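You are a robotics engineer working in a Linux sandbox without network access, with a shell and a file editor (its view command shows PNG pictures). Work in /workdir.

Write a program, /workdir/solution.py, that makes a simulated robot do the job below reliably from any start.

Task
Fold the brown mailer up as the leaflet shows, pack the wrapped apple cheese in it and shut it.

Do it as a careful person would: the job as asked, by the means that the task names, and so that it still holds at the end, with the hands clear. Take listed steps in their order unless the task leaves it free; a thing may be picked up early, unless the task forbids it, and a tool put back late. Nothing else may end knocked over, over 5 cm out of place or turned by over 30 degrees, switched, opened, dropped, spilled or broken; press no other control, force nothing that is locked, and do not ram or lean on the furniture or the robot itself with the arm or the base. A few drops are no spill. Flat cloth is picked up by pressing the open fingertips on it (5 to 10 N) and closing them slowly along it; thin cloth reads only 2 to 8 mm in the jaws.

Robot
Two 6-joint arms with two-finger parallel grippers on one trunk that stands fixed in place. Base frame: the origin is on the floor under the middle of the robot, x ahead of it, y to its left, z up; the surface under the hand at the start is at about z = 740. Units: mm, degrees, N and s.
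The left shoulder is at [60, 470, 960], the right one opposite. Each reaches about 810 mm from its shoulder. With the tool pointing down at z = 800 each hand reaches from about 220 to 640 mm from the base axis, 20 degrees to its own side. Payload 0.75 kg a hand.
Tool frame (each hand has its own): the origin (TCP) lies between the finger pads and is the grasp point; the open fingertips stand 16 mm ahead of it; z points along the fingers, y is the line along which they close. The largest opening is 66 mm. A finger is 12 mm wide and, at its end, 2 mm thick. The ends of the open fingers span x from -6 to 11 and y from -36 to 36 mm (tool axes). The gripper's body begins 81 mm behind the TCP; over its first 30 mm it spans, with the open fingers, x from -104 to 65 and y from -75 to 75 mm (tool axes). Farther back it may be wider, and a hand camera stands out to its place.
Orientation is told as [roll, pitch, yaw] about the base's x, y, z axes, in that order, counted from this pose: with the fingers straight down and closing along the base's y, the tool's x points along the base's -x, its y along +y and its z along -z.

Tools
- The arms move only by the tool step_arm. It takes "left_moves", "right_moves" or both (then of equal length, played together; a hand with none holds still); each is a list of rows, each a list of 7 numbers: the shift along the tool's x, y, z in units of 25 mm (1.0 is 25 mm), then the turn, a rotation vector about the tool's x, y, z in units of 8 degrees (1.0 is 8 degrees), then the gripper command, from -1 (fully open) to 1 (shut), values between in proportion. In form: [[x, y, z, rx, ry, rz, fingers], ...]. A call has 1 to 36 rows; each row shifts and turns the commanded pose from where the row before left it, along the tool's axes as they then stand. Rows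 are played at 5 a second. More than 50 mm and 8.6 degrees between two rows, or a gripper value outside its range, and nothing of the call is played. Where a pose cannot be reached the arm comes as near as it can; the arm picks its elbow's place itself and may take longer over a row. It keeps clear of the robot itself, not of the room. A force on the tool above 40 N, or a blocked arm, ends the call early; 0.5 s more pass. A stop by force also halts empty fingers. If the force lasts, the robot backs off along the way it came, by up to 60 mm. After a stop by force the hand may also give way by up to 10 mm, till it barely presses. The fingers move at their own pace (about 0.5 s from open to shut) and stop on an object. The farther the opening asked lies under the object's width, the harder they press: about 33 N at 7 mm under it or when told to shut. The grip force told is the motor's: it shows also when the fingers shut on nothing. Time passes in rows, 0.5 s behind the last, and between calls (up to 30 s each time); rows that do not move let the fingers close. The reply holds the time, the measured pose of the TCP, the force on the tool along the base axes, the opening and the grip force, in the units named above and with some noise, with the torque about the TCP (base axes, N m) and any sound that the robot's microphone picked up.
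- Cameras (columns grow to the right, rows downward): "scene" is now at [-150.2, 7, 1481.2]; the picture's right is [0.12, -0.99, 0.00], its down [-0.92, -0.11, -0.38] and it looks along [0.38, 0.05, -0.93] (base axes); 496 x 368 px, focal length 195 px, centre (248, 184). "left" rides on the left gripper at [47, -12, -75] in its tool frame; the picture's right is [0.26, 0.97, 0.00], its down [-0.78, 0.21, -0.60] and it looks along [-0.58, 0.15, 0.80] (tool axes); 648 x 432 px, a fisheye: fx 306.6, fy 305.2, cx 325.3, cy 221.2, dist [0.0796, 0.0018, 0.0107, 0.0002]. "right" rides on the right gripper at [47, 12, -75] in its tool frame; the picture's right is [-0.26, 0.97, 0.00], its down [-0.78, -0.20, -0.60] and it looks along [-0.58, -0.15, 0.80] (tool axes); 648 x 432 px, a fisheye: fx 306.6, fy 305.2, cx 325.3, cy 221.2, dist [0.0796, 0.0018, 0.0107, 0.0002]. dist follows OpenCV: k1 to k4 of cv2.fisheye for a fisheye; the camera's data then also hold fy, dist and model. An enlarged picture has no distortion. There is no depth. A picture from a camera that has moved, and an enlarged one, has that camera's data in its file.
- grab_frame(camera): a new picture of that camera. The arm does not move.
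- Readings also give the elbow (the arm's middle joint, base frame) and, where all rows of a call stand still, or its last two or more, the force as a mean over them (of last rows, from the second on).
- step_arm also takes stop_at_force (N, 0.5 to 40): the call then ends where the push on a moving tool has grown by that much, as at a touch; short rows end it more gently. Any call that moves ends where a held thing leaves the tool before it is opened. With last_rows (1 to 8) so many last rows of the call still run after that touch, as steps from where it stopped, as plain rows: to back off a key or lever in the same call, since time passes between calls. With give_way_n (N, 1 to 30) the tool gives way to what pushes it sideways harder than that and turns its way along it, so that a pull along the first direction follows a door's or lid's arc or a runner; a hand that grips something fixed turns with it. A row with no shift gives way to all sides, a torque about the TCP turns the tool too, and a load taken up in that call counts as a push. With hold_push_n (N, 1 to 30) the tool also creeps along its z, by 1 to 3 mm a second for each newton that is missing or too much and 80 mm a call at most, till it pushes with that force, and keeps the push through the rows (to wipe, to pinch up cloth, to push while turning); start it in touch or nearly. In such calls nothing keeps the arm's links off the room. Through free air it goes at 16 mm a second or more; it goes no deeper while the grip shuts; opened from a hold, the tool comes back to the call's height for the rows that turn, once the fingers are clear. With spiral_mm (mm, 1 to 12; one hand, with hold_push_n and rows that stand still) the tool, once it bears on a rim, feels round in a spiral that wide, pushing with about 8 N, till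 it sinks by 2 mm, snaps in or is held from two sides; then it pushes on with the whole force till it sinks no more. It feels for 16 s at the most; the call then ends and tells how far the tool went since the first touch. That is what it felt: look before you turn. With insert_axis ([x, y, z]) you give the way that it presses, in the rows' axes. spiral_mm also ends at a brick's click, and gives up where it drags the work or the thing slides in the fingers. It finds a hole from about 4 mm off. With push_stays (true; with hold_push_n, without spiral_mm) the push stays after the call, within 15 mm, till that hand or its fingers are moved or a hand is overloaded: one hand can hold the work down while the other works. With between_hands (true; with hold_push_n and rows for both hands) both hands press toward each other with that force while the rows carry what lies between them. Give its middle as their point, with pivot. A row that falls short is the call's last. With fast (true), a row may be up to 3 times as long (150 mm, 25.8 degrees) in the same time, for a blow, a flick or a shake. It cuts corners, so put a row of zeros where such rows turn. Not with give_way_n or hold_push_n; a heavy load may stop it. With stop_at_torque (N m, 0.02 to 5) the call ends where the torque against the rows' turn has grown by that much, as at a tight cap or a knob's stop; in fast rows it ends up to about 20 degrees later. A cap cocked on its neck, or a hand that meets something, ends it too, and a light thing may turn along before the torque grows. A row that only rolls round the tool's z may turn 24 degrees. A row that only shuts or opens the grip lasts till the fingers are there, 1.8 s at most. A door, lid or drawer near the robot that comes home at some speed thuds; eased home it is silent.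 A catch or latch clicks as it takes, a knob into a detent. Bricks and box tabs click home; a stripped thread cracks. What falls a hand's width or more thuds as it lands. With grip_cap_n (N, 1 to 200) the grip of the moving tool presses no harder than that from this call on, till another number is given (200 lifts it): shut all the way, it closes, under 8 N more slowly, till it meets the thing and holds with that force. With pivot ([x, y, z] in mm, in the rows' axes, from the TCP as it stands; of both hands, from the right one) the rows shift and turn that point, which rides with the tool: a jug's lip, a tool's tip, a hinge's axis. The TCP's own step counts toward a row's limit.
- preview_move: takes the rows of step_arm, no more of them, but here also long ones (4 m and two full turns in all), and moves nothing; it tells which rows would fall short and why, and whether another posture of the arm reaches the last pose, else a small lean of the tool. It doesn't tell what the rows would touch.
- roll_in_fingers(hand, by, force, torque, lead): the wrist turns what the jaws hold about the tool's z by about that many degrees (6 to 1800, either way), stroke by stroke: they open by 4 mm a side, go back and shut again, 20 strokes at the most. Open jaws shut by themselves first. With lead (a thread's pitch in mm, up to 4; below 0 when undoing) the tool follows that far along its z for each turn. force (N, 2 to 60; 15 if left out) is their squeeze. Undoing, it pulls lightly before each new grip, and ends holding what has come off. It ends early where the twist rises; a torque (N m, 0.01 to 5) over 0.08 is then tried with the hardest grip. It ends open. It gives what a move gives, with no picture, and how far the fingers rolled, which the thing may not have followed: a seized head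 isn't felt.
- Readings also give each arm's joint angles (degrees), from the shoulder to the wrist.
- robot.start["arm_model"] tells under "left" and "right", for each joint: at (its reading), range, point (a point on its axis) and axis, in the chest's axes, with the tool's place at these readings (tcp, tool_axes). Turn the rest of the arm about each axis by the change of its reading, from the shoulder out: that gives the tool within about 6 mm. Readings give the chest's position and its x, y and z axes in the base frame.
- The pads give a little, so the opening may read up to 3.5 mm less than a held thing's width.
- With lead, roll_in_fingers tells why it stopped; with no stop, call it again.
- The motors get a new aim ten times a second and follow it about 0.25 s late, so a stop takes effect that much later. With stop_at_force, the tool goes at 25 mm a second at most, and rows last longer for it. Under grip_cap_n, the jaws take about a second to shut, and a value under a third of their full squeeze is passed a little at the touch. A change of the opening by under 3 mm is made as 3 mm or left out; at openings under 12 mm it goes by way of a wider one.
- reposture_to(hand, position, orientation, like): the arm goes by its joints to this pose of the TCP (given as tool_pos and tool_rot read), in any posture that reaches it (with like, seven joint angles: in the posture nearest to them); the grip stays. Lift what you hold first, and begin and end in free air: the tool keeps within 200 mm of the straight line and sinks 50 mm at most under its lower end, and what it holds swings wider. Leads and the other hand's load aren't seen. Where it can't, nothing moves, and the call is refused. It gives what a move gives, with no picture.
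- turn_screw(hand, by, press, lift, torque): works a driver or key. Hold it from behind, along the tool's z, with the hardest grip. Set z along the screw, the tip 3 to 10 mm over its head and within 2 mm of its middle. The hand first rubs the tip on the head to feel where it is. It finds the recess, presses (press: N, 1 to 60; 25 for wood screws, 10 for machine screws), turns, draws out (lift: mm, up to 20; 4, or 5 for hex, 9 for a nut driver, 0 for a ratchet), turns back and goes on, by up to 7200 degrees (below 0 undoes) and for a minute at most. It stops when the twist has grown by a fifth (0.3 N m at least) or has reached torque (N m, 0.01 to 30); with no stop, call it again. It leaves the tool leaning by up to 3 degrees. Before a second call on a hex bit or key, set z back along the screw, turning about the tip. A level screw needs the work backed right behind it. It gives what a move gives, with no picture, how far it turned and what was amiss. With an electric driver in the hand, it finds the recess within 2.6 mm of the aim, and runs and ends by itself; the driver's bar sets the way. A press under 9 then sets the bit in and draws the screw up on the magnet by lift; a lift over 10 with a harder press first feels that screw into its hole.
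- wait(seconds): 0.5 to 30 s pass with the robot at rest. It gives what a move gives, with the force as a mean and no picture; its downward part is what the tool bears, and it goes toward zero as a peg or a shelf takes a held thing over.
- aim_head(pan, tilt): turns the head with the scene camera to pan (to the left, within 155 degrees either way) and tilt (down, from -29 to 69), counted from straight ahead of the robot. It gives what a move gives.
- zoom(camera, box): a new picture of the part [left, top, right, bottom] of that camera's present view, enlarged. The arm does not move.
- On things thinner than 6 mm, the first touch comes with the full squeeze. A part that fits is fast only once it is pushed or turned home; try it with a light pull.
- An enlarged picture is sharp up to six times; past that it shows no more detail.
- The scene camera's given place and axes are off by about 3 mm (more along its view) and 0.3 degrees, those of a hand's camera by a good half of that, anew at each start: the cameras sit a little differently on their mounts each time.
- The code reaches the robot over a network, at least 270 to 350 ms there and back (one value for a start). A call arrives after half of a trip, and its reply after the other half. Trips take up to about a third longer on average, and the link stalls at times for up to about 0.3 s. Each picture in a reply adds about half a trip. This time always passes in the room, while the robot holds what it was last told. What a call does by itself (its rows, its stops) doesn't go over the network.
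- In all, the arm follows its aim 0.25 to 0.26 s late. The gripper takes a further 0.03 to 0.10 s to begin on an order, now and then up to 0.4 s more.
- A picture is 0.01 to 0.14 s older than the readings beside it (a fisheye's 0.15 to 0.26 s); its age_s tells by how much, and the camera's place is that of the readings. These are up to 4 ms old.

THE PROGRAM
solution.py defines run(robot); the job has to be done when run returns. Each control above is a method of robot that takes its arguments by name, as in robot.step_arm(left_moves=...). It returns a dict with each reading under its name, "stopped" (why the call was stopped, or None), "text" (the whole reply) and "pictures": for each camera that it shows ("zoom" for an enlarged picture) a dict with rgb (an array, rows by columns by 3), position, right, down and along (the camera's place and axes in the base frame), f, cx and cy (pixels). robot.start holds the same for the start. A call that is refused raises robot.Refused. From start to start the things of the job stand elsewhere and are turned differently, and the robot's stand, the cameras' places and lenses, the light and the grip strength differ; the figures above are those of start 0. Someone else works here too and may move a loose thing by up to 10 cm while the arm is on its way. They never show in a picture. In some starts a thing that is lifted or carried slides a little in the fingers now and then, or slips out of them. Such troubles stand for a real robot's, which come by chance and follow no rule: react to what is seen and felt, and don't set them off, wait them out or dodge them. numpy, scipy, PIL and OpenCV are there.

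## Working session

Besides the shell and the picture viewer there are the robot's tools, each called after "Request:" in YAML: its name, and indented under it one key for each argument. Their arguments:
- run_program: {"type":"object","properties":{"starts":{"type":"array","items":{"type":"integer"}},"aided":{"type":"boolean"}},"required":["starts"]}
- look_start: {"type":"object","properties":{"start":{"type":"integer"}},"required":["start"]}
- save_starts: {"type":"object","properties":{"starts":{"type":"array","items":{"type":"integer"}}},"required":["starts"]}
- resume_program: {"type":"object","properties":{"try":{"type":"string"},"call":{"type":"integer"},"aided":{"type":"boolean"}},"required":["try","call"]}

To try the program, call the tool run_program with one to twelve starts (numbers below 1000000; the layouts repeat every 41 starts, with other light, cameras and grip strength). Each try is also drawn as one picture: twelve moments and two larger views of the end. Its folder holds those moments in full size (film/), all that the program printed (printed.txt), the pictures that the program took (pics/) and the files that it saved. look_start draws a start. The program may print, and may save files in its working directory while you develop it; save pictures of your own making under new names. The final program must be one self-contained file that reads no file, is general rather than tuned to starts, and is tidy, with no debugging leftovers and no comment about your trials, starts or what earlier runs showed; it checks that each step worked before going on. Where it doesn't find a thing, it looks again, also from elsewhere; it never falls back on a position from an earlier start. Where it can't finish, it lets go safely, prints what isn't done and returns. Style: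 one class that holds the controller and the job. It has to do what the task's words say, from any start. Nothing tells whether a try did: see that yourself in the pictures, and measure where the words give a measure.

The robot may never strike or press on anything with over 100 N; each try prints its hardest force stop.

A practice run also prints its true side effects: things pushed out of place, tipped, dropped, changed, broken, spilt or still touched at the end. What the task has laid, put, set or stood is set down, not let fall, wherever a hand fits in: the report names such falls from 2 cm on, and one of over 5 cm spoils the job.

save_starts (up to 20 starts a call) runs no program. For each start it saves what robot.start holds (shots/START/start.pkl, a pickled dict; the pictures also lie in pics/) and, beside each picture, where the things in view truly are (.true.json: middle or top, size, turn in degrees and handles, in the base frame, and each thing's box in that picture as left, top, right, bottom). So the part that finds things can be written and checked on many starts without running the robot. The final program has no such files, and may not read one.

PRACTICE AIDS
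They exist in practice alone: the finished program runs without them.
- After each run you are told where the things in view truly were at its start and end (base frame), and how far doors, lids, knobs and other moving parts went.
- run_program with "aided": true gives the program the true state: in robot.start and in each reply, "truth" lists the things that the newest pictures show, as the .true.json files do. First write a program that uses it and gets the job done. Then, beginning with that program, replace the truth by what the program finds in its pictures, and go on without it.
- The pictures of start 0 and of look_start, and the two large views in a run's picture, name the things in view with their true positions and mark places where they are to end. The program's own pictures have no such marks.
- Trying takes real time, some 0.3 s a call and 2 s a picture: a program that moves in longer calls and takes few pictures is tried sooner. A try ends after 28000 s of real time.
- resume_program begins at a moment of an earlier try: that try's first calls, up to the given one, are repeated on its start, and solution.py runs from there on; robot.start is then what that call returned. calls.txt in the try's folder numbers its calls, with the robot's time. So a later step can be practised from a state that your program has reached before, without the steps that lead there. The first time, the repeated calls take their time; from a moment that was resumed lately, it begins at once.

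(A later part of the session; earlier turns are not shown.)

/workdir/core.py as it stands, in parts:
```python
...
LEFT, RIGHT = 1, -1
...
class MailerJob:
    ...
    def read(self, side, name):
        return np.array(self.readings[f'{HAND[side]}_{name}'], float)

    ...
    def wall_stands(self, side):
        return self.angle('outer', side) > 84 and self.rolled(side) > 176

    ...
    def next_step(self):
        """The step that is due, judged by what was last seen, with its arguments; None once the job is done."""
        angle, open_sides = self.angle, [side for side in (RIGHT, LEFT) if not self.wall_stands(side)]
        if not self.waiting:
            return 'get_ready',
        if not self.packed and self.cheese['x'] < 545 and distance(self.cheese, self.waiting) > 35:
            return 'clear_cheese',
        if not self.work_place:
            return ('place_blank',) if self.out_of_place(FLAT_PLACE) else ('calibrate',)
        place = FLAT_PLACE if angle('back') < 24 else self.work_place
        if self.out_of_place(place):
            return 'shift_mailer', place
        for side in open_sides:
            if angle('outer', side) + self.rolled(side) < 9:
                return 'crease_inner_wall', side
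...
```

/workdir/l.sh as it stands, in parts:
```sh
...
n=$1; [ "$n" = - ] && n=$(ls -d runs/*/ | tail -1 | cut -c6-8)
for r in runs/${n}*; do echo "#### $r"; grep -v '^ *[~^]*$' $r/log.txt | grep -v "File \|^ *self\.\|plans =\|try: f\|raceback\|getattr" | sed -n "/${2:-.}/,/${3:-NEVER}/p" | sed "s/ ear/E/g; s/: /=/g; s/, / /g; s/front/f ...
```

Request:
run_program:
  starts: [0,29,12,7]
  aided: true

```text
start 0: the program ran to its end; ended at 0 s after 0 calls; force stops 0; side effects: none; picture: runs/061_start0/film.png
truly, at the start (base frame, mm): brown mailer middle [370.0, 352.0, 741.0], turned -73.0 degrees; wrapped apple cheese middle [352.0, -80.0, 756.0], turned -90.0 degrees; brown mailer inside top [374.0, 353.0, 743.0], turned -73.0 degrees; brown mailer left outer wall middle [332.0, 477.0, 741.0], turned to 0.0 degrees (shut 90.0, open 0.0); brown mailer left wall top middle [322.0, 510.0, 741.0], turned to 0.0 degrees (shut 90.0, open 0.0); brown mailer left front ear middle [247.0, 443.0, 741.0], turned to -0.0 degrees (shut 90.0, open 0.0); brown mailer left inner wall middle [312.0, 543.0, 741.0], turned to 0.0 degrees (shut 90.0, open 0.0); brown mailer left back ear middle [422.0, 496.0, 741.0], turned to 0.0 degrees (shut 90.0, open 0.0); brown mailer front wall middle [281.0, 325.0, 741.0], turned to 0.0 degrees (shut 90.0, open 0.0); brown mailer right front ear middle [318.0, 208.0, 741.0], turned to -0.0 degrees (shut 90.0, open 0.0); brown mailer right inner wall middle [428.0, 162.0, 741.0], turned to 0.0 degrees (shut 90.0, open 0.0); brown mailer back wall middle [459.0, 379.0, 741.0], turned to -0.0 degrees (shut 90.0, open 0.0); brown mailer right wall top middle [418.0, 195.0, 741.0], turned to 0.0 degrees (shut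 90.0, open 0.0); brown mailer left lid wing middle [515.0, 512.0, 741.0], turned to 0.0 degrees (shut 90.0, open 0.0); brown mailer right outer wall middle [408.0, 228.0, 741.0], turned to 0.0 degrees (shut 90.0, open 0.0); brown mailer lid middle [546.0, 406.0, 741.0], turned to 0.0 degrees (shut 90.0, open 0.0)
truly, at the end (base frame, mm): brown mailer middle [370.0, 352.0, 741.0], turned -73.0 degrees; wrapped apple cheese middle [352.0, -80.0, 756.0], turned -90.0 degrees; brown mailer inside top [374.0, 353.0, 743.0], turned -73.0 degrees; brown mailer left outer wall middle [332.0, 477.0, 741.0], turned to 0.0 degrees (shut 90.0, open 0.0); brown mailer left wall top middle [322.0, 510.0, 741.0], turned to 0.0 degrees (shut 90.0, open 0.0); brown mailer left front ear middle [247.0, 443.0, 741.0], turned to -0.0 degrees (shut 90.0, open 0.0); brown mailer left inner wall middle [312.0, 543.0, 741.0], turned to 0.0 degrees (shut 90.0, open 0.0); brown mailer left back ear middle [422.0, 496.0, 741.0], turned to 0.0 degrees (shut 90.0, open 0.0); brown mailer front wall middle [281.0, 325.0, 741.0], turned to 0.0 degrees (shut 90.0, open 0.0); brown mailer right front ear middle [318.0, 208.0, 741.0], turned to -0.0 degrees (shut 90.0, open 0.0); brown mailer right inner wall middle [428.0, 162.0, 741.0], turned to 0.0 degrees (shut 90.0, open 0.0); brown mailer back wall middle [459.0, 379.0, 741.0], turned to -0.0 degrees (shut 90.0, open 0.0); brown mailer right wall top middle [418.0, 195.0, 741.0], turned to 0.0 degrees (shut 90.0, open 0.0); brown mailer left lid wing middle [515.0, 512.0, 741.0], turned to 0.0 degrees (shut 90.0, open 0.0); brown mailer right outer wall middle [408.0, 228.0, 741.0], turned to 0.0 degrees (shut 90.0, open 0.0); brown mailer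 lid middle [546.0, 406.0, 741.0], turned to 0.0 degrees (shut 90.0, open 0.0)
truly, parts that move: brown mailer left outer wall turns from 90 (shut) to 0 (open) degrees: 0 at the start, 0 to 0 on the way, 0 at the end; brown mailer left wall top turns from 90 (shut) to 0 (open) degrees: 0 at the start, 0 to 0 on the way, 0 at the end; brown mailer left front ear turns from 90 (shut) to 0 (open) degrees: -0 at the start, -0 to -0 on the way, -0 at the end; brown mailer left inner wall turns from 90 (shut) to 0 (open) degrees: 0 at the start, 0 to 0 on the way, 0 at the end; brown mailer left back ear turns from 90 (shut) to 0 (open) degrees: 0 at the start, 0 to 0 on the way, 0 at the end; brown mailer front wall turns from 90 (shut) to 0 (open) degrees: 0 at the start, 0 to 0 on the way, 0 at the end; brown mailer right front ear turns from 90 (shut) to 0 (open) degrees: -0 at the start, -0 to -0 on the way, -0 at the end; brown mailer right inner wall turns from 90 (shut) to 0 (open) degrees: 0 at the start, 0 to 0 on the way, 0 at the end

start 29: the program ran to its end; ended at 0 s after 0 calls; force stops 0; side effects: none; picture: runs/061_start29/film.png
truly, at the start (base frame, mm): brown mailer middle [410.0, 317.0, 741.0], turned -55.0 degrees; wrapped apple cheese middle [360.0, -72.0, 756.0], turned -91.0 degrees; brown mailer inside top [413.0, 319.0, 743.0], turned -55.0 degrees; brown mailer left front ear middle [265.0, 366.0, 741.0], turned to -0.0 degrees (shut 90.0, open 0.0); brown mailer left wall top middle [316.0, 453.0, 741.0], turned to 0.0 degrees (shut 90.0, open 0.0); brown mailer left outer wall middle [336.0, 424.0, 741.0], turned to 0.0 degrees (shut 90.0, open 0.0); brown mailer left inner wall middle [297.0, 481.0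, 741.0], turned to 0.0 degrees (shut 90.0, open 0.0); brown mailer right front ear middle [404.0, 164.0, 741.0], turned to -0.0 degrees (shut 90.0, open 0.0); brown mailer left back ear middle [416.0, 470.0, 741.0], turned to 0.0 degrees (shut 90.0, open 0.0); brown mailer front wall middle [333.0, 265.0, 741.0], turned to 0.0 degrees (shut 90.0, open 0.0); brown mailer back wall middle [486.0, 370.0, 741.0], turned to -0.0 degrees (shut 90.0, open 0.0); brown mailer right wall top middle [503.0, 181.0, 741.0], turned to 0.0 degrees (shut 90.0, open 0.0); brown mailer right outer wall middle [483.0, 210.0, 741.0], turned to 0.0 degrees (shut 90.0, open 0.0); brown mailer right inner wall middle [523.0, 153.0, 741.0], turned to 0.0 degrees (shut 90.0, open 0.0); brown mailer left lid wing middle [500.0, 513.0, 741.0], turned to 0.0 degrees (shut 90.0, open 0.0); brown mailer lid middle [562.0, 422.0, 741.0], turned to 0.0 degrees (shut 90.0, open 0.0)
truly, at the end (base frame, mm): brown mailer middle [410.0, 317.0, 741.0], turned -55.0 degrees; wrapped apple cheese middle [360.0, -72.0, 756.0], turned -91.0 degrees; brown mailer inside top [413.0, 319.0, 743.0], turned -55.0 degrees; brown mailer left front ear middle [265.0, 366.0, 741.0], turned to -0.0 degrees (shut 90.0, open 0.0); brown mailer left wall top middle [316.0, 453.0, 741.0], turned to 0.0 degrees (shut 90.0, open 0.0); brown mailer left outer wall middle [336.0, 424.0, 741.0], turned to 0.0 degrees (shut 90.0, open 0.0); brown mailer left inner wall middle [297.0, 481.0, 741.0], turned to 0.0 degrees (shut 90.0, open 0.0); brown mailer right front ear middle [404.0, 164.0, 741.0], turned to -0.0 degrees (shut 90.0, open 0.0); brown mailer left back ear middle [416.0, 470.0, 741.0], turned to 0.0 degrees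 (shut 90.0, open 0.0); brown mailer front wall middle [333.0, 265.0, 741.0], turned to 0.0 degrees (shut 90.0, open 0.0); brown mailer back wall middle [486.0, 370.0, 741.0], turned to -0.0 degrees (shut 90.0, open 0.0); brown mailer right wall top middle [503.0, 181.0, 741.0], turned to 0.0 degrees (shut 90.0, open 0.0); brown mailer right outer wall middle [483.0, 210.0, 741.0], turned to 0.0 degrees (shut 90.0, open 0.0); brown mailer right inner wall middle [523.0, 153.0, 741.0], turned to 0.0 degrees (shut 90.0, open 0.0); brown mailer left lid wing middle [500.0, 513.0, 741.0], turned to 0.0 degrees (shut 90.0, open 0.0); brown mailer lid middle [562.0, 422.0, 741.0], turned to 0.0 degrees (shut 90.0, open 0.0)
truly, parts that move: brown mailer left front ear turns from 90 (shut) to 0 (open) degrees: -0 at the start, -0 to -0 on the way, -0 at the end; brown mailer left wall top turns from 90 (shut) to 0 (open) degrees: 0 at the start, 0 to 0 on the way, 0 at the end; brown mailer left outer wall turns from 90 (shut) to 0 (open) degrees: 0 at the start, 0 to 0 on the way, 0 at the end; brown mailer left inner wall turns from 90 (shut) to 0 (open) degrees: 0 at the start, 0 to 0 on the way, 0 at the end; brown mailer right front ear turns from 90 (shut) to 0 (open) degrees: -0 at the start, -0 to -0 on the way, -0 at the end; brown mailer left back ear turns from 90 (shut) to 0 (open) degrees: 0 at the start, 0 to 0 on the way, 0 at the end; brown mailer front wall turns from 90 (shut) to 0 (open) degrees: 0 at the start, 0 to 0 on the way, 0 at the end; brown mailer back wall turns from 90 (shut) to 0 (open) degrees: -0 at the start, -0 to -0 on the way, -0 at the end

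start 12: the program ran to its end; ended at 0 s after 0 calls; force stops 0; side effects: none; picture: runs/061_start12/film.png
truly, at the start (base frame, mm): brown mailer middle [252.0, 242.0, 741.0], turned -106.0 degrees; wrapped apple cheese middle [256.0, -131.0, 756.0], turned -86.0 degrees; brown mailer inside top [256.0, 241.0, 743.0], turned -106.0 degrees; brown mailer right back ear middle [306.0, 98.0, 741.0], turned to 0.0 degrees (shut 90.0, open 0.0); brown mailer right inner wall middle [196.0, 51.0, 741.0], turned to 0.0 degrees (shut 90.0, open 0.0); brown mailer right wall top middle [206.0, 84.0, 741.0], turned to 0.0 degrees (shut 90.0, open 0.0); brown mailer right outer wall middle [215.0, 117.0, 741.0], turned to 0.0 degrees (shut 90.0, open 0.0); brown mailer right lid wing middle [399.0, 84.0, 741.0], turned to 0.0 degrees (shut 90.0, open 0.0); brown mailer back wall middle [341.0, 216.0, 741.0], turned to -0.0 degrees (shut 90.0, open 0.0); brown mailer lid middle [429.0, 190.0, 741.0], turned to 0.0 degrees (shut 90.0, open 0.0); brown mailer left wall top middle [298.0, 400.0, 741.0], turned to 0.0 degrees (shut 90.0, open 0.0); brown mailer left outer wall middle [288.0, 366.0, 741.0], turned to 0.0 degrees (shut 90.0, open 0.0); brown mailer left inner wall middle [308.0, 433.0, 741.0], turned to 0.0 degrees (shut 90.0, open 0.0); brown mailer front wall middle [163.0, 268.0, 741.0], turned to 0.0 degrees (shut 90.0, open 0.0); brown mailer left front ear middle [198.0, 385.0, 741.0], turned to -0.0 degrees (shut 90.0, open 0.0); brown mailer tuck flap middle [513.0, 165.0, 741.0], turned to 0.0 degrees (shut 90.0, open 0.0)
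truly, at the end (base frame, mm): brown mailer middle [252.0, 242.0, 741.0], turned -106.0 degrees; wrapped apple cheese middle [256.0, -131.0, 756.0], turned -86.0 degrees; brown mailer inside top [256.0, 241.0, 743.0], turned -106.0 degrees; brown mailer right back ear middle [306.0, 98.0, 741.0], turned to 0.0 degrees (shut 90.0, open 0.0); brown mailer right inner wall middle [196.0, 51.0, 741.0], turned to 0.0 degrees (shut 90.0, open 0.0); brown mailer right wall top middle [206.0, 84.0, 741.0], turned to 0.0 degrees (shut 90.0, open 0.0); brown mailer right outer wall middle [215.0, 117.0, 741.0], turned to 0.0 degrees (shut 90.0, open 0.0); brown mailer right lid wing middle [399.0, 84.0, 741.0], turned to 0.0 degrees (shut 90.0, open 0.0); brown mailer back wall middle [341.0, 216.0, 741.0], turned to -0.0 degrees (shut 90.0, open 0.0); brown mailer lid middle [429.0, 190.0, 741.0], turned to 0.0 degrees (shut 90.0, open 0.0); brown mailer left wall top middle [298.0, 400.0, 741.0], turned to 0.0 degrees (shut 90.0, open 0.0); brown mailer left outer wall middle [288.0, 366.0, 741.0], turned to 0.0 degrees (shut 90.0, open 0.0); brown mailer left inner wall middle [308.0, 433.0, 741.0], turned to 0.0 degrees (shut 90.0, open 0.0); brown mailer front wall middle [163.0, 268.0, 741.0], turned to 0.0 degrees (shut 90.0, open 0.0); brown mailer left front ear middle [198.0, 385.0, 741.0], turned to -0.0 degrees (shut 90.0, open 0.0); brown mailer tuck flap middle [513.0, 165.0, 741.0], turned to 0.0 degrees (shut 90.0, open 0.0)
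truly, parts that move: brown mailer right back ear turns from 90 (shut) to 0 (open) degrees: 0 at the start, 0 to 0 on the way, 0 at the end; brown mailer right inner wall turns from 90 (shut) to 0 (open) degrees: 0 at the start, 0 to 0 on the way, 0 at the end; brown mailer right wall top turns from 90 (shut) to 0 (open) degrees: 0 at the start, 0 to 0 on the way, 0 at the end; brown mailer right outer wall turns from 90 (shut) to 0 (open) degrees: 0 at the start, 0 to 0 on the way, 0 at the end; brown mailer right lid wing turns from 90 (shut) to 0 (open) degrees: 0 at the start, 0 to 0 on the way, 0 at the end; brown mailer back wall turns from 90 (shut) to 0 (open) degrees: -0 at the start, -0 to -0 on the way, -0 at the end; brown mailer lid turns from 90 (shut) to 0 (open) degrees: 0 at the start, 0 to 0 on the way, 0 at the end; brown mailer left wall top turns from 90 (shut) to 0 (open) degrees: 0 at the start, 0 to 0 on the way, 0 at the end

start 7: the program ran to its end; ended at 0 s after 0 calls; force stops 0; side effects: none; picture: runs/061_start7/film.png
truly, at the start (base frame, mm): brown mailer middle [369.0, 133.0, 741.0], turned -74.0 degrees; wrapped apple cheese middle [378.0, -227.0, 756.0], turned -94.0 degrees; brown mailer inside top [373.0, 134.0, 743.0], turned -74.0 degrees; brown mailer left outer wall middle [334.0, 258.0, 741.0], turned to 0.0 degrees (shut 90.0, open 0.0); brown mailer left back ear middle [424.0, 275.0, 741.0], turned to 0.0 degrees (shut 90.0, open 0.0); brown mailer left wall top middle [325.0, 291.0, 741.0], turned to 0.0 degrees (shut 90.0, open 0.0); brown mailer back wall middle [459.0, 158.0, 741.0], turned to -0.0 degrees (shut 90.0, open 0.0); brown mailer left front ear middle [248.0, 225.0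, 741.0], turned to -0.0 degrees (shut 90.0, open 0.0); brown mailer left inner wall middle [315.0, 324.0, 741.0], turned to 0.0 degrees (shut 90.0, open 0.0); brown mailer right inner wall middle [424.0, -59.0, 741.0], turned to 0.0 degrees (shut 90.0, open 0.0); brown mailer front wall middle [280.0, 107.0, 741.0], turned to 0.0 degrees (shut 90.0, open 0.0); brown mailer right front ear middle [315.0, -10.0, 741.0], turned to -0.0 degrees (shut 90.0, open 0.0); brown mailer right wall top middle [414.0, -26.0, 741.0], turned to 0.0 degrees (shut 90.0, open 0.0); brown mailer right outer wall middle [405.0, 8.0, 741.0], turned to 0.0 degrees (shut 90.0, open 0.0); brown mailer left lid wing middle [518.0, 289.0, 741.0], turned to 0.0 degrees (shut 90.0, open 0.0); brown mailer lid middle [547.0, 183.0, 741.0], turned to 0.0 degrees (shut 90.0, open 0.0)
truly, at the end (base frame, mm): brown mailer middle [369.0, 133.0, 741.0], turned -74.0 degrees; wrapped apple cheese middle [378.0, -227.0, 756.0], turned -94.0 degrees; brown mailer inside top [373.0, 134.0, 743.0], turned -74.0 degrees; brown mailer left outer wall middle [334.0, 258.0, 741.0], turned to 0.0 degrees (shut 90.0, open 0.0); brown mailer left back ear middle [424.0, 275.0, 741.0], turned to 0.0 degrees (shut 90.0, open 0.0); brown mailer left wall top middle [325.0, 291.0, 741.0], turned to 0.0 degrees (shut 90.0, open 0.0); brown mailer back wall middle [459.0, 158.0, 741.0], turned to -0.0 degrees (shut 90.0, open 0.0); brown mailer left front ear middle [248.0, 225.0, 741.0], turned to -0.0 degrees (shut 90.0, open 0.0); brown mailer left inner wall middle [315.0, 324.0, 741.0], turned to 0.0 degrees (shut 90.0, open 0.0); brown mailer right inner wall middle [424.0, -59.0, 741.0], turned to 0.0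 degrees (shut 90.0, open 0.0); brown mailer front wall middle [280.0, 107.0, 741.0], turned to 0.0 degrees (shut 90.0, open 0.0); brown mailer right front ear middle [315.0, -10.0, 741.0], turned to -0.0 degrees (shut 90.0, open 0.0); brown mailer right wall top middle [414.0, -26.0, 741.0], turned to 0.0 degrees (shut 90.0, open 0.0); brown mailer right outer wall middle [405.0, 8.0, 741.0], turned to 0.0 degrees (shut 90.0, open 0.0); brown mailer left lid wing middle [518.0, 289.0, 741.0], turned to 0.0 degrees (shut 90.0, open 0.0); brown mailer lid middle [547.0, 183.0, 741.0], turned to 0.0 degrees (shut 90.0, open 0.0)
truly, parts that move: brown mailer left outer wall turns from 90 (shut) to 0 (open) degrees: 0 at the start, 0 to 0 on the way, 0 at the end; brown mailer left back ear turns from 90 (shut) to 0 (open) degrees: 0 at the start, 0 to 0 on the way, 0 at the end; brown mailer left wall top turns from 90 (shut) to 0 (open) degrees: 0 at the start, 0 to 0 on the way, 0 at the end; brown mailer back wall turns from 90 (shut) to 0 (open) degrees: -0 at the start, -0 to -0 on the way, -0 at the end; brown mailer left front ear turns from 90 (shut) to 0 (open) degrees: -0 at the start, -0 to -0 on the way, -0 at the end; brown mailer left inner wall turns from 90 (shut) to 0 (open) degrees: 0 at the start, 0 to 0 on the way, 0 at the end; brown mailer right inner wall turns from 90 (shut) to 0 (open) degrees: 0 at the start, 0 to 0 on the way, 0 at the end; brown mailer front wall turns from 90 (shut) to 0 (open) degrees: 0 at the start, 0 to 0 on the way, 0 at the end
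```

```bash
cd /workdir && cat runs/061_start0/log.txt
```

```text
 call last):
  File "/workdir/harness.py", line 71, in run
    try: f(robot)
         ~^^^^^^^
  File "solution.py", line 5, in run
    Dev(robot).run()
    ~~~~~~~~~~~~~~^^
  File "/workdir/core.py", line 1345, in run
    while step := self.next_step():
                  ~~~~~~~~~~~~~~^^
  File "/workdir/core.py", line 1300, in next_step
    angle, open_sides = self.angle, [side for side in (RIGHT, LEFT) if not self.wall_stands(side)]
                                                                           ~~~~~~~~~~~~~~~~^^^^^^
  File "/workdir/core.py", line 1292, in wall_stands
    return self.angle('outer', side) > 84 and self.rolled(side) > 176
           ~~~~~~~~~~^^^^^^^^^^^^^^^
  File "/workdir/core.py", line 878, in angle
    return self.mailer.get(f'{HAND[side]} {name}' if side else name, 0)
           ^^^^^^^^^^^^^^^
AttributeError: 'NoneType' object has no attribute 'get'
```

```bash
cd /workdir && python3 - <<'E'
s=open('core.py').read()
s=s.replace("""        angle, open_sides = self.angle, [side for side in (RIGHT, LEFT) if not self.wall_stands(side)]
        if not self.waiting:
            return 'get_ready',
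""","""        if not self.waiting:
            return 'get_ready',
        angle, open_sides = self.angle, [side for side in (RIGHT, LEFT) if not self.wall_stands(side)]
""")
open('core.py','w').write(s)
E
cat dry.py
```

```text
"""offline dry run: ideal arms, no pictures"""
import harness,builtins,pickle,json,types,sys
from harness import *
harness._f.append(sys.stdout); core.print=lambda *a:None
class Dry(Dev):
    def __init__(s,n=39):
        st=pickle.load(open(f'/workdir/shots/{n}/start.pkl','rb')); s.n=0; s.truth={}; s.path=[]; s.label=''
        MailerJob.__init__(s,types.SimpleNamespace(start=st)); s.readings=dict(st)
        th={}
        for c in('scene','left','right'): th.update({t['name']:t for t in json.load(open(f'/workdir/shots/{n}/pics/000_{c}.true.json'))['things']})
        P=lambda t:{'x':t['centre'][0],'y':t['centre'][1],'heading':t['yaw']+90}
        s.real=P(th['brown mailer']); s.realcheese=P(th['wrapped apple cheese']); s.mailer=dict(s.real); s.cheese=dict(s.realcheese)
        for side in HAND: s.joints[side]=s.read_joints(side); s.command[side]=s.read_pose(side)
    def call(s,tool,**a): s.n+=1; s.sync(); return {'stopped':None,'text':''}
    def sync(s):
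        for side,h in HAND.items():
            p,R=arm_chain(side,s.joints[side])[:2]
            s.readings.update({h+'_tool_pos':p,h+'_tool_rot':Rotation.from_matrix(R@DOWN).as_euler('xyz',True),h+'_joint angles':np.insert(s.joints[side],2,0),h+'_width':s.opening[side]})
    def reposture(s,side,p,R): super().reposture(side,p,R); s.sync()
    def play(s,plans,rest=0,**o):
        for i in range(max(map(len,plans.values()))):
            s.path.append((s.label,{side:(plans[side][min(i,len(plans[side])-1)][:2] if side in plans else (s.joints[side],s.opening[side])) for side in HAND},dict(s.mailer),dict(s.cheese)))
        return super().play(plans,rest,**o)
    def find_blank(s,level=False): s.mailer=dict(s.real); return True
    def find_cheese(s): s.cheese=dict(s.realcheese); return True
    def sight(s,side): s.sightings[side].append(0); return True
    def hand_view(s,side): return None,None
    def holds_cheese(s): s.realcheese=dict(s.waiting); return True
    def slide(s,points,axes,stations): super().slide(points,axes,stations); s.real={**s.real,**stations[-1]}; s.mailer=dict(s.real)
    def snap(s,name): pass
    def shot(s,*a,**k): pass
    def zoom(s,*a,**k): pass
    def say(s,*a): pass
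core.fit_cheese=lambda v,p,span:(p,99)
if __name__=='__main__':
    import col
    for n in range(41):
        d=Dry(n); c=d.cheese
        d.choose_places=lambda:None; d.get_ready()
        d.waiting={'x':590,'y':max(-330,c['y']-165),'heading':0}
        try:
            for st in('clear_cheese','place_blank','calibrate'): getattr(d,st)()
            q=np.array([[p[1][s][0] for s in HAND] for p in d.path]); X=min(pts[:,0][pts[:,2]<850].min(initial=999) for p in d.path[::3] for s in HAND for pts in col.cloud(s,*arm_chain(s,p[1][s][0])[:2],p[1][s][1]).values()); print(n,*q[:,:,4].min(0).round().astype(int),round(X),end=' | ')
        except Stopped as e: print('\n',n,st,e)
```

Request:
run_program:
  starts: [0,29,12]
  aided: true

```text
start 0: the program ran to its end; ended at 1021 s after 505 calls; force stops 1, the hardest at 40 N; side effects: none; picture: runs/062_start0/film.png
truly, at the start (base frame, mm): brown mailer middle [370.0, 352.0, 741.0], turned -73.0 degrees; wrapped apple cheese middle [352.0, -80.0, 756.0], turned -90.0 degrees; brown mailer inside top [374.0, 353.0, 743.0], turned -73.0 degrees; brown mailer left outer wall middle [332.0, 477.0, 741.0], turned to 0.0 degrees (shut 90.0, open 0.0); brown mailer left wall top middle [322.0, 510.0, 741.0], turned to 0.0 degrees (shut 90.0, open 0.0); brown mailer left front ear middle [247.0, 443.0, 741.0], turned to -0.0 degrees (shut 90.0, open 0.0); brown mailer left inner wall middle [312.0, 543.0, 741.0], turned to 0.0 degrees (shut 90.0, open 0.0); brown mailer left back ear middle [422.0, 496.0, 741.0], turned to 0.0 degrees (shut 90.0, open 0.0); brown mailer front wall middle [281.0, 325.0, 741.0], turned to 0.0 degrees (shut 90.0, open 0.0); brown mailer right front ear middle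 [318.0, 208.0, 741.0], turned to -0.0 degrees (shut 90.0, open 0.0); brown mailer right inner wall middle [428.0, 162.0, 741.0], turned to 0.0 degrees (shut 90.0, open 0.0); brown mailer back wall middle [459.0, 379.0, 741.0], turned to -0.0 degrees (shut 90.0, open 0.0); brown mailer right wall top middle [418.0, 195.0, 741.0], turned to 0.0 degrees (shut 90.0, open 0.0); brown mailer left lid wing middle [515.0, 512.0, 741.0], turned to 0.0 degrees (shut 90.0, open 0.0); brown mailer right outer wall middle [408.0, 228.0, 741.0], turned to 0.0 degrees (shut 90.0, open 0.0); brown mailer lid middle [546.0, 406.0, 741.0], turned to 0.0 degrees (shut 90.0, open 0.0)
truly, at the end (base frame, mm): brown mailer middle [402.0, 17.0, 741.0], turned -92.0 degrees; wrapped apple cheese middle [403.0, 15.0, 759.0], turned -1.0 degrees; brown mailer left wall top middle [404.0, 112.0, 805.0], turned to 80.4 degrees (shut 90.0, open 0.0); brown mailer right wall top middle [399.0, -79.0, 805.0], turned to 81.9 degrees (shut 90.0, open 0.0); brown mailer left outer wall middle [404.0, 115.0, 773.0], turned to 89.6 degrees (shut 90.0, open 0.0); brown mailer right outer wall middle [399.0, -82.0, 773.0], turned to 89.7 degrees (shut 90.0, open 0.0); brown mailer left inner wall middle [404.0, 108.0, 775.0], turned to 98.9 degrees (shut 90.0, open 0.0); brown mailer left front ear middle [370.0, 113.0, 772.0], turned to 89.5 degrees (shut 90.0, open 0.0); brown mailer left back ear middle [438.0, 111.0, 771.0], turned to 89.6 degrees (shut 90.0, open 0.0); brown mailer left lid wing middle [404.0, 104.0, 779.0], turned to 89.0 degrees (shut 90.0, open 0.0); brown mailer right inner wall middle [399.0, -75.0, 774.0], turned to 98.4 degrees (shut 90.0, open 0.0); brown mailer right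 front ear middle [365.0, -78.0, 772.0], turned to 89.6 degrees (shut 90.0, open 0.0); brown mailer right lid wing middle [400.0, -71.0, 779.0], turned to 87.9 degrees (shut 90.0, open 0.0); brown mailer lid middle [402.0, 17.0, 802.0], turned to 91.0 degrees (shut 90.0, open 0.0); brown mailer tuck flap middle [343.0, 18.0, 772.0], turned to 88.6 degrees (shut 90.0, open 0.0); brown mailer front wall middle [340.0, 18.0, 773.0], turned to 89.2 degrees (shut 90.0, open 0.0)
truly, parts that move: brown mailer left outer wall turns from 90 (shut) to 0 (open) degrees: 0 at the start, -0.5 to 90.4 on the way, 89.6 at the end; brown mailer left wall top turns from 90 (shut) to 0 (open) degrees: 0 at the start, -0.5 to 99.3 on the way, 80.4 at the end; brown mailer left front ear turns from 90 (shut) to 0 (open) degrees: -0 at the start, -54.2 to 149.5 on the way, 89.5 at the end; brown mailer left inner wall turns from 90 (shut) to 0 (open) degrees: 0 at the start, 0 to 109.4 on the way, 98.9 at the end; brown mailer left back ear turns from 90 (shut) to 0 (open) degrees: 0 at the start, -52.8 to 156.5 on the way, 89.6 at the end; brown mailer front wall turns from 90 (shut) to 0 (open) degrees: 0 at the start, 0 to 155.6 on the way, 89.2 at the end; brown mailer right front ear turns from 90 (shut) to 0 (open) degrees: -0 at the start, -60.9 to 149.9 on the way, 89.6 at the end; brown mailer right inner wall turns from 90 (shut) to 0 (open) degrees: 0 at the start, 0 to 109.9 on the way, 98.4 at the end

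start 29: the program ran to its end; ended at 932 s after 509 calls; force stops 2, the hardest at 40 N; side effects: none; picture: runs/062_start29/film.png
truly, at the start (base frame, mm): brown mailer middle [410.0, 317.0, 741.0], turned -55.0 degrees; wrapped apple cheese middle [360.0, -72.0, 756.0], turned -91.0 degrees; brown mailer inside top [413.0, 319.0, 743.0], turned -55.0 degrees; brown mailer left front ear middle [265.0, 366.0, 741.0], turned to -0.0 degrees (shut 90.0, open 0.0); brown mailer left wall top middle [316.0, 453.0, 741.0], turned to 0.0 degrees (shut 90.0, open 0.0); brown mailer left outer wall middle [336.0, 424.0, 741.0], turned to 0.0 degrees (shut 90.0, open 0.0); brown mailer left inner wall middle [297.0, 481.0, 741.0], turned to 0.0 degrees (shut 90.0, open 0.0); brown mailer right front ear middle [404.0, 164.0, 741.0], turned to -0.0 degrees (shut 90.0, open 0.0); brown mailer left back ear middle [416.0, 470.0, 741.0], turned to 0.0 degrees (shut 90.0, open 0.0); brown mailer front wall middle [333.0, 265.0, 741.0], turned to 0.0 degrees (shut 90.0, open 0.0); brown mailer back wall middle [486.0, 370.0, 741.0], turned to -0.0 degrees (shut 90.0, open 0.0); brown mailer right wall top middle [503.0, 181.0, 741.0], turned to 0.0 degrees (shut 90.0, open 0.0); brown mailer right outer wall middle [483.0, 210.0, 741.0], turned to 0.0 degrees (shut 90.0, open 0.0); brown mailer right inner wall middle [523.0, 153.0, 741.0], turned to 0.0 degrees (shut 90.0, open 0.0); brown mailer left lid wing middle [500.0, 513.0, 741.0], turned to 0.0 degrees (shut 90.0, open 0.0); brown mailer lid middle [562.0, 422.0, 741.0], turned to 0.0 degrees (shut 90.0, open 0.0)
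truly, at the end (base frame, mm): brown mailer middle [309.0, 43.0, 742.0], turned -90.0 degrees; wrapped apple cheese middle [594.0, -244.0, 756.0], turned -90.0 degrees; brown mailer inside top [313.0, 43.0, 743.0], turned -90.0 degrees; brown mailer left inner wall middle [308.0, 241.0, 752.0], turned to 19.0 degrees (shut 90.0, open 0.0); brown mailer left wall top middle [308.0, 208.0, 742.0], turned to 0.4 degrees (shut 90.0, open 0.0); brown mailer left back ear middle [394.0, 139.0, 775.0], turned to 89.8 degrees (shut 90.0, open 0.0); brown mailer left outer wall middle [309.0, 173.0, 742.0], turned to 0.0 degrees (shut 90.0, open 0.0); brown mailer right inner wall middle [310.0, -155.0, 751.0], turned to 17.0 degrees (shut 90.0, open 0.0); brown mailer left lid wing middle [491.0, 154.0, 767.0], turned to 1.0 degrees (shut 90.0, open 0.0); brown mailer left front ear middle [249.0, 160.0, 776.0], turned to 37.0 degrees (shut 90.0, open 0.0); brown mailer right wall top middle [310.0, -122.0, 742.0], turned to 0.7 degrees (shut 90.0, open 0.0); brown mailer right back ear middle [401.0, -79.0, 747.0], turned to -0.9 degrees (shut 90.0, open 0.0); brown mailer right outer wall middle [310.0, -87.0, 742.0], turned to 0.0 degrees (shut 90.0, open 0.0); brown mailer right lid wing middle [493.0, -66.0, 767.0], turned to 0.0 degrees (shut 90.0, open 0.0); brown mailer back wall middle [402.0, 44.0, 748.0], turned to 12.1 degrees (shut 90.0, open 0.0); brown mailer right front ear middle [231.0, -79.0, 767.0], turned to -10.4 degrees (shut 90.0, open 0.0)
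truly, parts that move: brown mailer left front ear turns from 90 (shut) to 0 (open) degrees: -0 at the start, -36.4 to 146.4 on the way, 37 at the end; brown mailer left wall top turns from 90 (shut) to 0 (open) degrees: 0 at the start, -0.3 to 1.2 on the way, 0.4 at the end; brown mailer left outer wall turns from 90 (shut) to 0 (open) degrees: 0 at the start, -0.5 to 0.8 on the way, 0 at the end; brown mailer left inner wall turns from 90 (shut) to 0 (open) degrees: 0 at the start, 0 to 47 on the way, 19 at the end; brown mailer right front ear turns from 90 (shut) to 0 (open) degrees: -0 at the start, -36.3 to -0 on the way, -10.4 at the end; brown mailer left back ear turns from 90 (shut) to 0 (open) degrees: 0 at the start, -45.1 to 155 on the way, 89.8 at the end; brown mailer front wall turns from 90 (shut) to 0 (open) degrees: 0 at the start, 0 to 148.3 on the way, 65.1 at the end; brown mailer back wall turns from 90 (shut) to 0 (open) degrees: -0 at the start, -0 to 152.8 on the way, 12.1 at the end

start 12: the program ran to its end; ended at 810 s after 445 calls; force stops 2, the hardest at 40 N; side effects: none; picture: runs/062_start12/film.png
truly, at the start (base frame, mm): brown mailer middle [252.0, 242.0, 741.0], turned -106.0 degrees; wrapped apple cheese middle [256.0, -131.0, 756.0], turned -86.0 degrees; brown mailer inside top [256.0, 241.0, 743.0], turned -106.0 degrees; brown mailer right back ear middle [306.0, 98.0, 741.0], turned to 0.0 degrees (shut 90.0, open 0.0); brown mailer right inner wall middle [196.0, 51.0, 741.0], turned to 0.0 degrees (shut 90.0, open 0.0); brown mailer right wall top middle [206.0, 84.0, 741.0], turned to 0.0 degrees (shut 90.0, open 0.0); brown mailer right outer wall middle [215.0, 117.0, 741.0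], turned to 0.0 degrees (shut 90.0, open 0.0); brown mailer right lid wing middle [399.0, 84.0, 741.0], turned to 0.0 degrees (shut 90.0, open 0.0); brown mailer back wall middle [341.0, 216.0, 741.0], turned to -0.0 degrees (shut 90.0, open 0.0); brown mailer lid middle [429.0, 190.0, 741.0], turned to 0.0 degrees (shut 90.0, open 0.0); brown mailer left wall top middle [298.0, 400.0, 741.0], turned to 0.0 degrees (shut 90.0, open 0.0); brown mailer left outer wall middle [288.0, 366.0, 741.0], turned to 0.0 degrees (shut 90.0, open 0.0); brown mailer left inner wall middle [308.0, 433.0, 741.0], turned to 0.0 degrees (shut 90.0, open 0.0); brown mailer front wall middle [163.0, 268.0, 741.0], turned to 0.0 degrees (shut 90.0, open 0.0); brown mailer left front ear middle [198.0, 385.0, 741.0], turned to -0.0 degrees (shut 90.0, open 0.0); brown mailer tuck flap middle [513.0, 165.0, 741.0], turned to 0.0 degrees (shut 90.0, open 0.0)
truly, at the end (base frame, mm): brown mailer middle [408.0, 5.0, 742.0], turned -89.0 degrees; wrapped apple cheese middle [585.0, -306.0, 756.0], turned -89.0 degrees; brown mailer left inner wall middle [405.0, 203.0, 752.0], turned to 18.3 degrees (shut 90.0, open 0.0); brown mailer right inner wall middle [412.0, -192.0, 752.0], turned to 18.2 degrees (shut 90.0, open 0.0); brown mailer left wall top middle [406.0, 170.0, 742.0], turned to 0.5 degrees (shut 90.0, open 0.0); brown mailer left lid wing middle [387.0, 114.0, 813.0], turned to 16.9 degrees (shut 90.0, open 0.0); brown mailer right wall top middle [411.0, -160.0, 742.0], turned to 0.5 degrees (shut 90.0, open 0.0); brown mailer right lid wing middle [389.0, -103.0, 810.0], turned to 25.0 degrees (shut 90.0, open 0.0); brown mailer left outer wall middle [406.0, 135.0,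 742.0], turned to 0.0 degrees (shut 90.0, open 0.0); brown mailer left back ear middle [476.0, 121.0, 777.0], turned to -45.0 degrees (shut 90.0, open 0.0); brown mailer right outer wall middle [411.0, -125.0, 742.0], turned to -0.0 degrees (shut 90.0, open 0.0); brown mailer left front ear middle [317.0, 126.0, 753.0], turned to -2.2 degrees (shut 90.0, open 0.0); brown mailer right back ear middle [480.0, -108.0, 776.0], turned to -44.7 degrees (shut 90.0, open 0.0); brown mailer right front ear middle [321.0, -119.0, 753.0], turned to -2.2 degrees (shut 90.0, open 0.0); brown mailer lid middle [392.0, 5.0, 820.0], turned to 51.8 degrees (shut 90.0, open 0.0); brown mailer tuck flap middle [308.0, 4.0, 848.0], turned to -1.1 degrees (shut 90.0, open 0.0)
truly, parts that move: brown mailer right back ear turns from 90 (shut) to 0 (open) degrees: 0 at the start, -78.8 to 0.1 on the way, -44.7 at the end; brown mailer right inner wall turns from 90 (shut) to 0 (open) degrees: 0 at the start, 0 to 47.2 on the way, 18.2 at the end; brown mailer right wall top turns from 90 (shut) to 0 (open) degrees: 0 at the start, -2.1 to 1.2 on the way, 0.5 at the end; brown mailer right outer wall turns from 90 (shut) to 0 (open) degrees: 0 at the start, -0.1 to 3.1 on the way, -0 at the end; brown mailer right lid wing turns from 90 (shut) to 0 (open) degrees: 0 at the start, 0 to 74.7 on the way, 25 at the end; brown mailer back wall turns from 90 (shut) to 0 (open) degrees: -0 at the start, -0 to 163 on the way, 131 at the end; brown mailer lid turns from 90 (shut) to 0 (open) degrees: 0 at the start, -0.7 to 72.6 on the way, 51.8 at the end; brown mailer left wall top turns from 90 (shut) to 0 (open) degrees: 0 at the start, -1.2 to 2.7 on the way, 0.5 at the end
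```

```bash
cd /workdir && for r in runs/062_*; do echo "#### $r"; grep -v '^[0-9]* [lr] tip' $r/log.txt | grep -v '^==' | sed "s/ ear/E/g; s/: /=/g; s/, / /g; s/front/f/g; s/back/b/g; s/inner/in/g; s/outer/out/g; s/lid wing/W/g; s/ flap//g; s/  */ /g; s/ tip / /; s/\[ /[/g; s/ \]/]/g; s/the force on the tool passed its limit/FORCE/; s/(the readings.*//; s/; the commanded.*//" | awk '/^ ang/{last=$0;next} {if(last!="" && /^>>/){print last; last=""} print} END{print last}' | cut -c1-170; done
```

```text
#### runs/062_start0
>> get_ready
cheese 82.1 102 {'x'=352.9 'y'=-84.5 'heading'=-0.4}
>> clear_cheese
sight right True [0.1 -0.9 -2.7] [0.7 0.2 0.2 -2.8 -0.4 -3.6 -1.8 -1. -0.8 0.3 0.2 0.1]
hand 78 3.8
cheese 73.0 101 {'x'=594.9 'y'=-243.8 'heading'=-0.2}
>> place_blank
sight left True [0.6 -1.4 2.6] [0.6 0.4 -0.8 -1.3 3.7 -2.6 7.9 -4.1 1.7 -1. -0.6 -0.3]
>> calibrate
 ang 112 {} [303.0 41.0 742.0] 1.0 0
>> crease_in_wall -1
 ang 129 {Rin=20} [303.0 42.0 742.0] 1.0 0
>> crease_in_wall 1
 ang 146 {Lin=20 Rin=20} [303.0 41.0 742.0] 1.0 0
>> crease_b_ear
 ang 162 {Lin=20 LbE=18 Rin=20} [303.0 40.0 742.0] 1.0 0
>> raise_b_wall
 ang 188 {Lin=20 LbE=22 Rin=20 b=44} [303.0 40.0 741.0] 1.0 0
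>> shift_mailer {'x'=406.7 'y'=0.0 'heading'=0.0}
 ang 207 {Lin=20 LbE=22 Rin=20 b=39} [401.0 7.0 742.0] 1.0 0
>> crease_f_wall
 ang 224 {Lin=20 LbE=22 f=18 Rin=20 b=39} [400.0 7.0 742.0] 0.0 0
>> overbend_f_wall
 ang 246 {LfE=-23 Lin=20 LbE=22 f=92 RfE=-34 Rin=20 b=39} [402.0 9.0 742.0] 0.0 0
>> overbend_b_wall
 ang 265 {LfE=-23 Lin=20 LbE=-29 f=90 RfE=-34 Rin=20 b=93 RbE=-29} [402.0 10.0 742.0] 0.0 0
>> fold_ears 1
 ang 289 {LfE=87 Lin=19 LbE=91 f=83 RfE=-34 Rin=20 b=82 RbE=-29} [404.0 10.0 741.0] 0.0 0
>> fold_ears -1
 ang 313 {LfE=87 Lin=19 LbE=91 f=85 RfE=87 Rin=20 b=81 RbE=90} [405.0 7.0 741.0] -1.0 0
>> fold_side_wall -1
 ! 329 stopped in row 1 (right hand)=FORCE at 40 N 
fold side wall was cut short=stopped in row 1 (right hand)=FORCE at 40 N 
 ang 340 {LfE=87 Lin=19 LbE=91 f=85 RfE=87 Rin=19 b=81 Rtop=6 Rout=44 RbE=90} [407.0 17.0 741.0] -1.0 0
>> fold_side_wall -1
 ! 380 ['heard=click click']
 ang 386 {LfE=86 Lin=19 LbE=90 f=88 RfE=90 Rin=99 b=88 Rtop=80 Rout=90 RbE=90} [404.0 16.0 741.0] -1.0 0
>> fold_side_wall 1
 ang 430 {Lout=90 Ltop=76 LfE=90 Lin=103 LbE=90 f=88 RfE=90 Rin=99 b=88 Rtop=80 Rout=90 RbE=90} [402.0 16.0 741.0] -1.0 0
>> pack_cheese
cheese 67.1 74 {'x'=514.0 'y'=-251.2 'heading'=-10.2}
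hand 47 0.7
 ang 456 {Lout=90 Ltop=78 LfE=90 Lin=101 LbE=90 f=88 RfE=90 Rin=99 b=88 Rtop=81 Rout=90 RbE=90} [398.0 16.0 741.0] -1.0 0
>> fold_wings
 ang 470 {Lout=90 Ltop=79 LfE=90 Lin=100 LbE=90 f=88 RfE=90 Rin=99 b=88 Rtop=81 LW=86 Rout=90 lid=32 RbE=90 RW=86} [398.0 15.0 741.0] -1.0 0
>> crease_tuck
 ! 476 ['heard=click click']
 ang 481 {Lout=90 Ltop=80 LfE=90 Lin=99 LbE=90 f=89 RfE=90 Rin=99 b=91 Rtop=81 LW=87 Rout=90 lid=36 RbE=90 RW=87 tuck=48} [402.0 16.0 741.0] -1.0 0
>> shut_lid
The mailer is folded and shut with the cheese in it.
 ang 504 {Lout=90 Ltop=80 LfE=90 Lin=99 LbE=90 f=89 RfE=90 Rin=98 b=91 Rtop=82 LW=89 Rout=90 lid=91 RbE=90 RW=88 tuck=89} [402.0 17.0 741.0] -2.0 0
#### runs/062_start12
>> get_ready
cheese 73.1 85 {'x'=254.7 'y'=-136.9 'heading'=3.4}
>> clear_cheese
sight right True [-8.8 6.1 3.7] [0.4 -0.3 -0. 1.4 -2.9 -1.9 -2. -6. -1.4 0.9 0.1 0.]
hand 101 4.8
cheese 65.0 117 {'x'=585.6 'y'=-314.3 'heading'=0.3}
>> place_blank
sight left True [0.4 1.4 -2.] [-0.1 0.6 -0.5 0.2 2.4 0.1 4.3 -4.1 0.2 -0.7 -0.6 -0.]
>> calibrate
 ang 110 {} [304.0 42.0 742.0] -1.0 0
>> crease_in_wall -1
 ang 124 {Rin=16} [305.0 44.0 742.0] -1.0 0
>> crease_in_wall 1
 ang 140 {Rin=16 Lin=16} [304.0 45.0 742.0] -1.0 0
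>> crease_b_ear
 ang 157 {Rin=16 Lin=16 LbE=17} [304.0 44.0 742.0] -1.0 0
>> raise_b_wall
 ang 183 {Rin=16 b=44 Lin=16 LbE=23} [304.0 47.0 741.0] -1.0 0
>> shift_mailer {'x'=402.2 'y'=0.0 'heading'=0.0}
 ang 201 {Rin=17 b=40 Lin=17 LbE=22} [399.0 9.0 742.0] 0.0 0
>> crease_f_wall
 ang 217 {Rin=17 b=40 Lin=17 f=21 LbE=22} [398.0 9.0 742.0] 0.0 0
>> overbend_f_wall
 ! 231 stopped in row 19 (left hand)=FORCE at 40 N 
overbend f wall was cut short=stopped in row 19 (left hand)=FORCE at 40 N 
 ang 242 {Rin=17 b=39 Lin=17 f=79 LfE=-14 LbE=22 RfE=-14} [440.0 12.0 742.0] -12.0 0
>> shift_mailer {'x'=402.2 'y'=0.0 'heading'=0.0}
 ang 257 {Rin=17 b=39 Lin=17 f=79 LfE=-14 LbE=22 RfE=-14} [408.0 9.0 742.0] -4.0 0
>> overbend_b_wall
overbend b wall was cut short=the left hand cannot reach [563. 167. 781.]
 ang 273 {Rin=16 b=39 Lin=17 f=79 LfE=-14 LbE=22 RfE=-14} [391.0 -36.0 742.0] -4.0 0
>> shift_mailer {'x'=402.2 'y'=0.0 'heading'=0.0}
 ang 290 {Rin=16 b=39 Lin=18 f=79 LfE=-14 LbE=22 RfE=-14} [405.0 4.0 742.0] 0.0 0
>> overbend_b_wall
 ang 309 {RbE=-31 Rin=16 b=94 lid=2 Lin=18 f=70 LfE=-14 LbE=-30 RfE=-14} [405.0 5.0 742.0] 0.0 0
>> overbend_f_wall
 ! 313 stopped in row 2 (right hand)=FORCE at 40 N 
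overbend f wall was cut short=stopped in row 2 (right hand)=FORCE at 40 N 
 ang 321 {RbE=-13 Rin=16 RW=6 b=76 lid=33 Lin=18 f=70 LfE=-14 LbE=-20 RfE=-14} [398.0 64.0 742.0] 27.0 0
>> shift_mailer {'x'=402.2 'y'=0.0 'heading'=0.0}
 ang 341 {RbE=-13 Rin=17 RW=4 b=80 lid=44 Lin=18 f=66 LfE=-10 LbE=-20 RfE=-10} [479.0 6.0 742.0] 3.0 0
>> shift_mailer {'x'=402.2 'y'=0.0 'heading'=0.0}
 ang 361 {RbE=-13 Rin=18 RW=41 b=100 lid=51 Lin=18 f=66 LfE=-10 LbE=-20 RfE=-10} [402.0 -16.0 741.0] 2.0 0
>> overbend_f_wall
 ang 383 {RbE=-45 Rin=18 RW=16 b=133 lid=47 Lin=18 f=22 LfE=-2 LbE=-45 RfE=-2} [439.0 40.0 742.0] 2.0 0
>> shift_mailer {'x'=402.2 'y'=0.0 'heading'=0.0}
 ang 402 {RbE=-45 Rin=18 RW=25 b=132 lid=49 Lin=18 f=21 LfE=-3 LbE=-45 LW=18 RfE=-3} [403.0 7.0 742.0] 1.0 0
>> overbend_f_wall
 ang 421 {RbE=-45 Rin=18 RW=16 b=133 lid=47 Lin=18 f=22 LfE=-2 LbE=-45 LW=12 RfE=-2} [444.0 45.0 742.0] 5.0 0
>> shift_mailer {'x'=402.2 'y'=0.0 'heading'=0.0}
Not done=overbend f wall and all that follows it (it failed again and again).
 ang 437 {RbE=-45 Rin=18 RW=25 b=131 lid=52 Lin=18 f=23 LfE=-2 LbE=-45 LW=17 RfE=-2} [408.0 5.0 742.0] 1.0 0
#### runs/062_start29
>> get_ready
cheese 87.2 102 {'x'=352.4 'y'=-73.7 'heading'=-1.1}
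>> clear_cheese
sight right True [-12.4 4.9 3.9] [0.9 -0.3 -0. 0.4 -1.8 1.2 -4.7 -5.5 -1.2 1. 0.3 -0.]
hand 55 2.9
cheese 77.8 103 {'x'=585.5 'y'=-244.7 'heading'=0.3}
>> place_blank
sight left True [-7.5 -2. 2.4] [0.4 -0.5 0.4 -0.5 -0.1 2.1 -6. -0.5 0.3 0.8 0.1 -0.2]
>> calibrate
 ang 117 {} [318.0 36.0 742.0] 2.0 0
>> crease_in_wall -1
 ang 134 {Rin=22} [318.0 37.0 742.0] 2.0 0
>> crease_in_wall 1
 ang 149 {Lin=21 Rin=22} [318.0 36.0 742.0] 3.0 0
>> crease_b_ear
 ang 166 {Lin=21 LbE=21 Rin=22} [318.0 35.0 742.0] 2.0 0
>> raise_b_wall
 ang 192 {Lin=21 LbE=22 b=44 Rin=22} [318.0 39.0 741.0] 3.0 0
>> shift_mailer {'x'=393.0 'y'=0.0 'heading'=0.0}
 ang 209 {Lin=21 LbE=22 b=40 Rin=21} [398.0 4.0 742.0] 2.0 0
>> crease_f_wall
 ang 226 {Lin=21 LbE=22 f=20 b=40 Rin=21} [398.0 4.0 742.0] 1.0 0
>> overbend_f_wall
 ! 240 stopped in row 15 (right hand)=FORCE at 40 N 
overbend f wall was cut short=stopped in row 15 (right hand)=FORCE at 40 N 
 ang 250 {LfE=6 Lin=21 LbE=22 f=63 b=40 Rin=21} [438.0 0.0 742.0] -12.0 0
>> shift_mailer {'x'=393.0 'y'=0.0 'heading'=0.0}
 ang 267 {LfE=6 Lin=21 LbE=22 f=63 b=39 Rin=21} [406.0 3.0 741.0] -5.0 0
>> overbend_f_wall
 ! 278 stopped in row 14 (left hand)=FORCE at 40 N 
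overbend f wall was cut short=stopped in row 14 (left hand)=FORCE at 40 N 
 ang 289 {LfE=-10 Lin=20 RfE=-14 LbE=22 f=77 b=40 Rin=21} [457.0 -5.0 741.0] -20.0 0
>> shift_mailer {'x'=393.0 'y'=0.0 'heading'=0.0}
 ang 309 {LfE=-10 Lin=20 RfE=-14 LbE=22 f=77 b=39 Rin=21} [413.0 3.0 742.0] -7.0 0
>> overbend_b_wall
overbend b wall was cut short=the left hand cannot reach [569. 188. 789.]
 ang 328 {LfE=-11 Lin=20 RfE=-14 LbE=22 f=77 b=39 Rin=16} [390.0 -51.0 742.0] -7.0 0
>> shift_mailer {'x'=393.0 'y'=0.0 'heading'=0.0}
 ang 347 {LfE=-11 Lin=20 RfE=-14 LbE=22 f=76 b=39 Rin=17} [403.0 -2.0 741.0] 0.0 0
>> overbend_b_wall
 ang 366 {LfE=-11 Lin=20 RfE=-14 LbE=-23 f=74 b=92 Rin=17 RbE=-25} [400.0 1.0 742.0] 1.0 0
>> fold_ears 1
 ang 390 {LfE=85 Lin=19 RfE=-14 LbE=90 f=71 b=81 Rin=17 RbE=-25} [401.0 2.0 742.0] 1.0 0
>> overbend_f_wall
 ang 412 {LfE=37 Lin=19 RfE=-11 LbE=89 f=61 b=6 Rin=17} [375.0 57.0 748.0] 5.0 6
>> shift_mailer {'x'=304.0 'y'=35.0 'heading'=0.0}
 ang 429 {LfE=37 Lin=19 RfE=-10 LbE=89 f=65 b=12 Rin=17} [307.0 40.0 742.0] 1.0 0
>> raise_b_wall
 ang 455 {LfE=37 Lin=19 RfE=-10 LbE=90 f=65 b=12 Rin=17} [307.0 40.0 742.0] 0.0 0
>> raise_b_wall
 ang 477 {LfE=37 Lin=19 RfE=-10 LbE=90 f=65 b=12 Rin=17} [308.0 42.0 742.0] 0.0 0
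>> raise_b_wall
Not done=raise b wall and all that follows it (it failed again and again).
 ang 501 {LfE=37 Lin=19 RfE=-10 LbE=90 f=65 b=12 Rin=17} [309.0 43.0 742.0] 0.0 0
```

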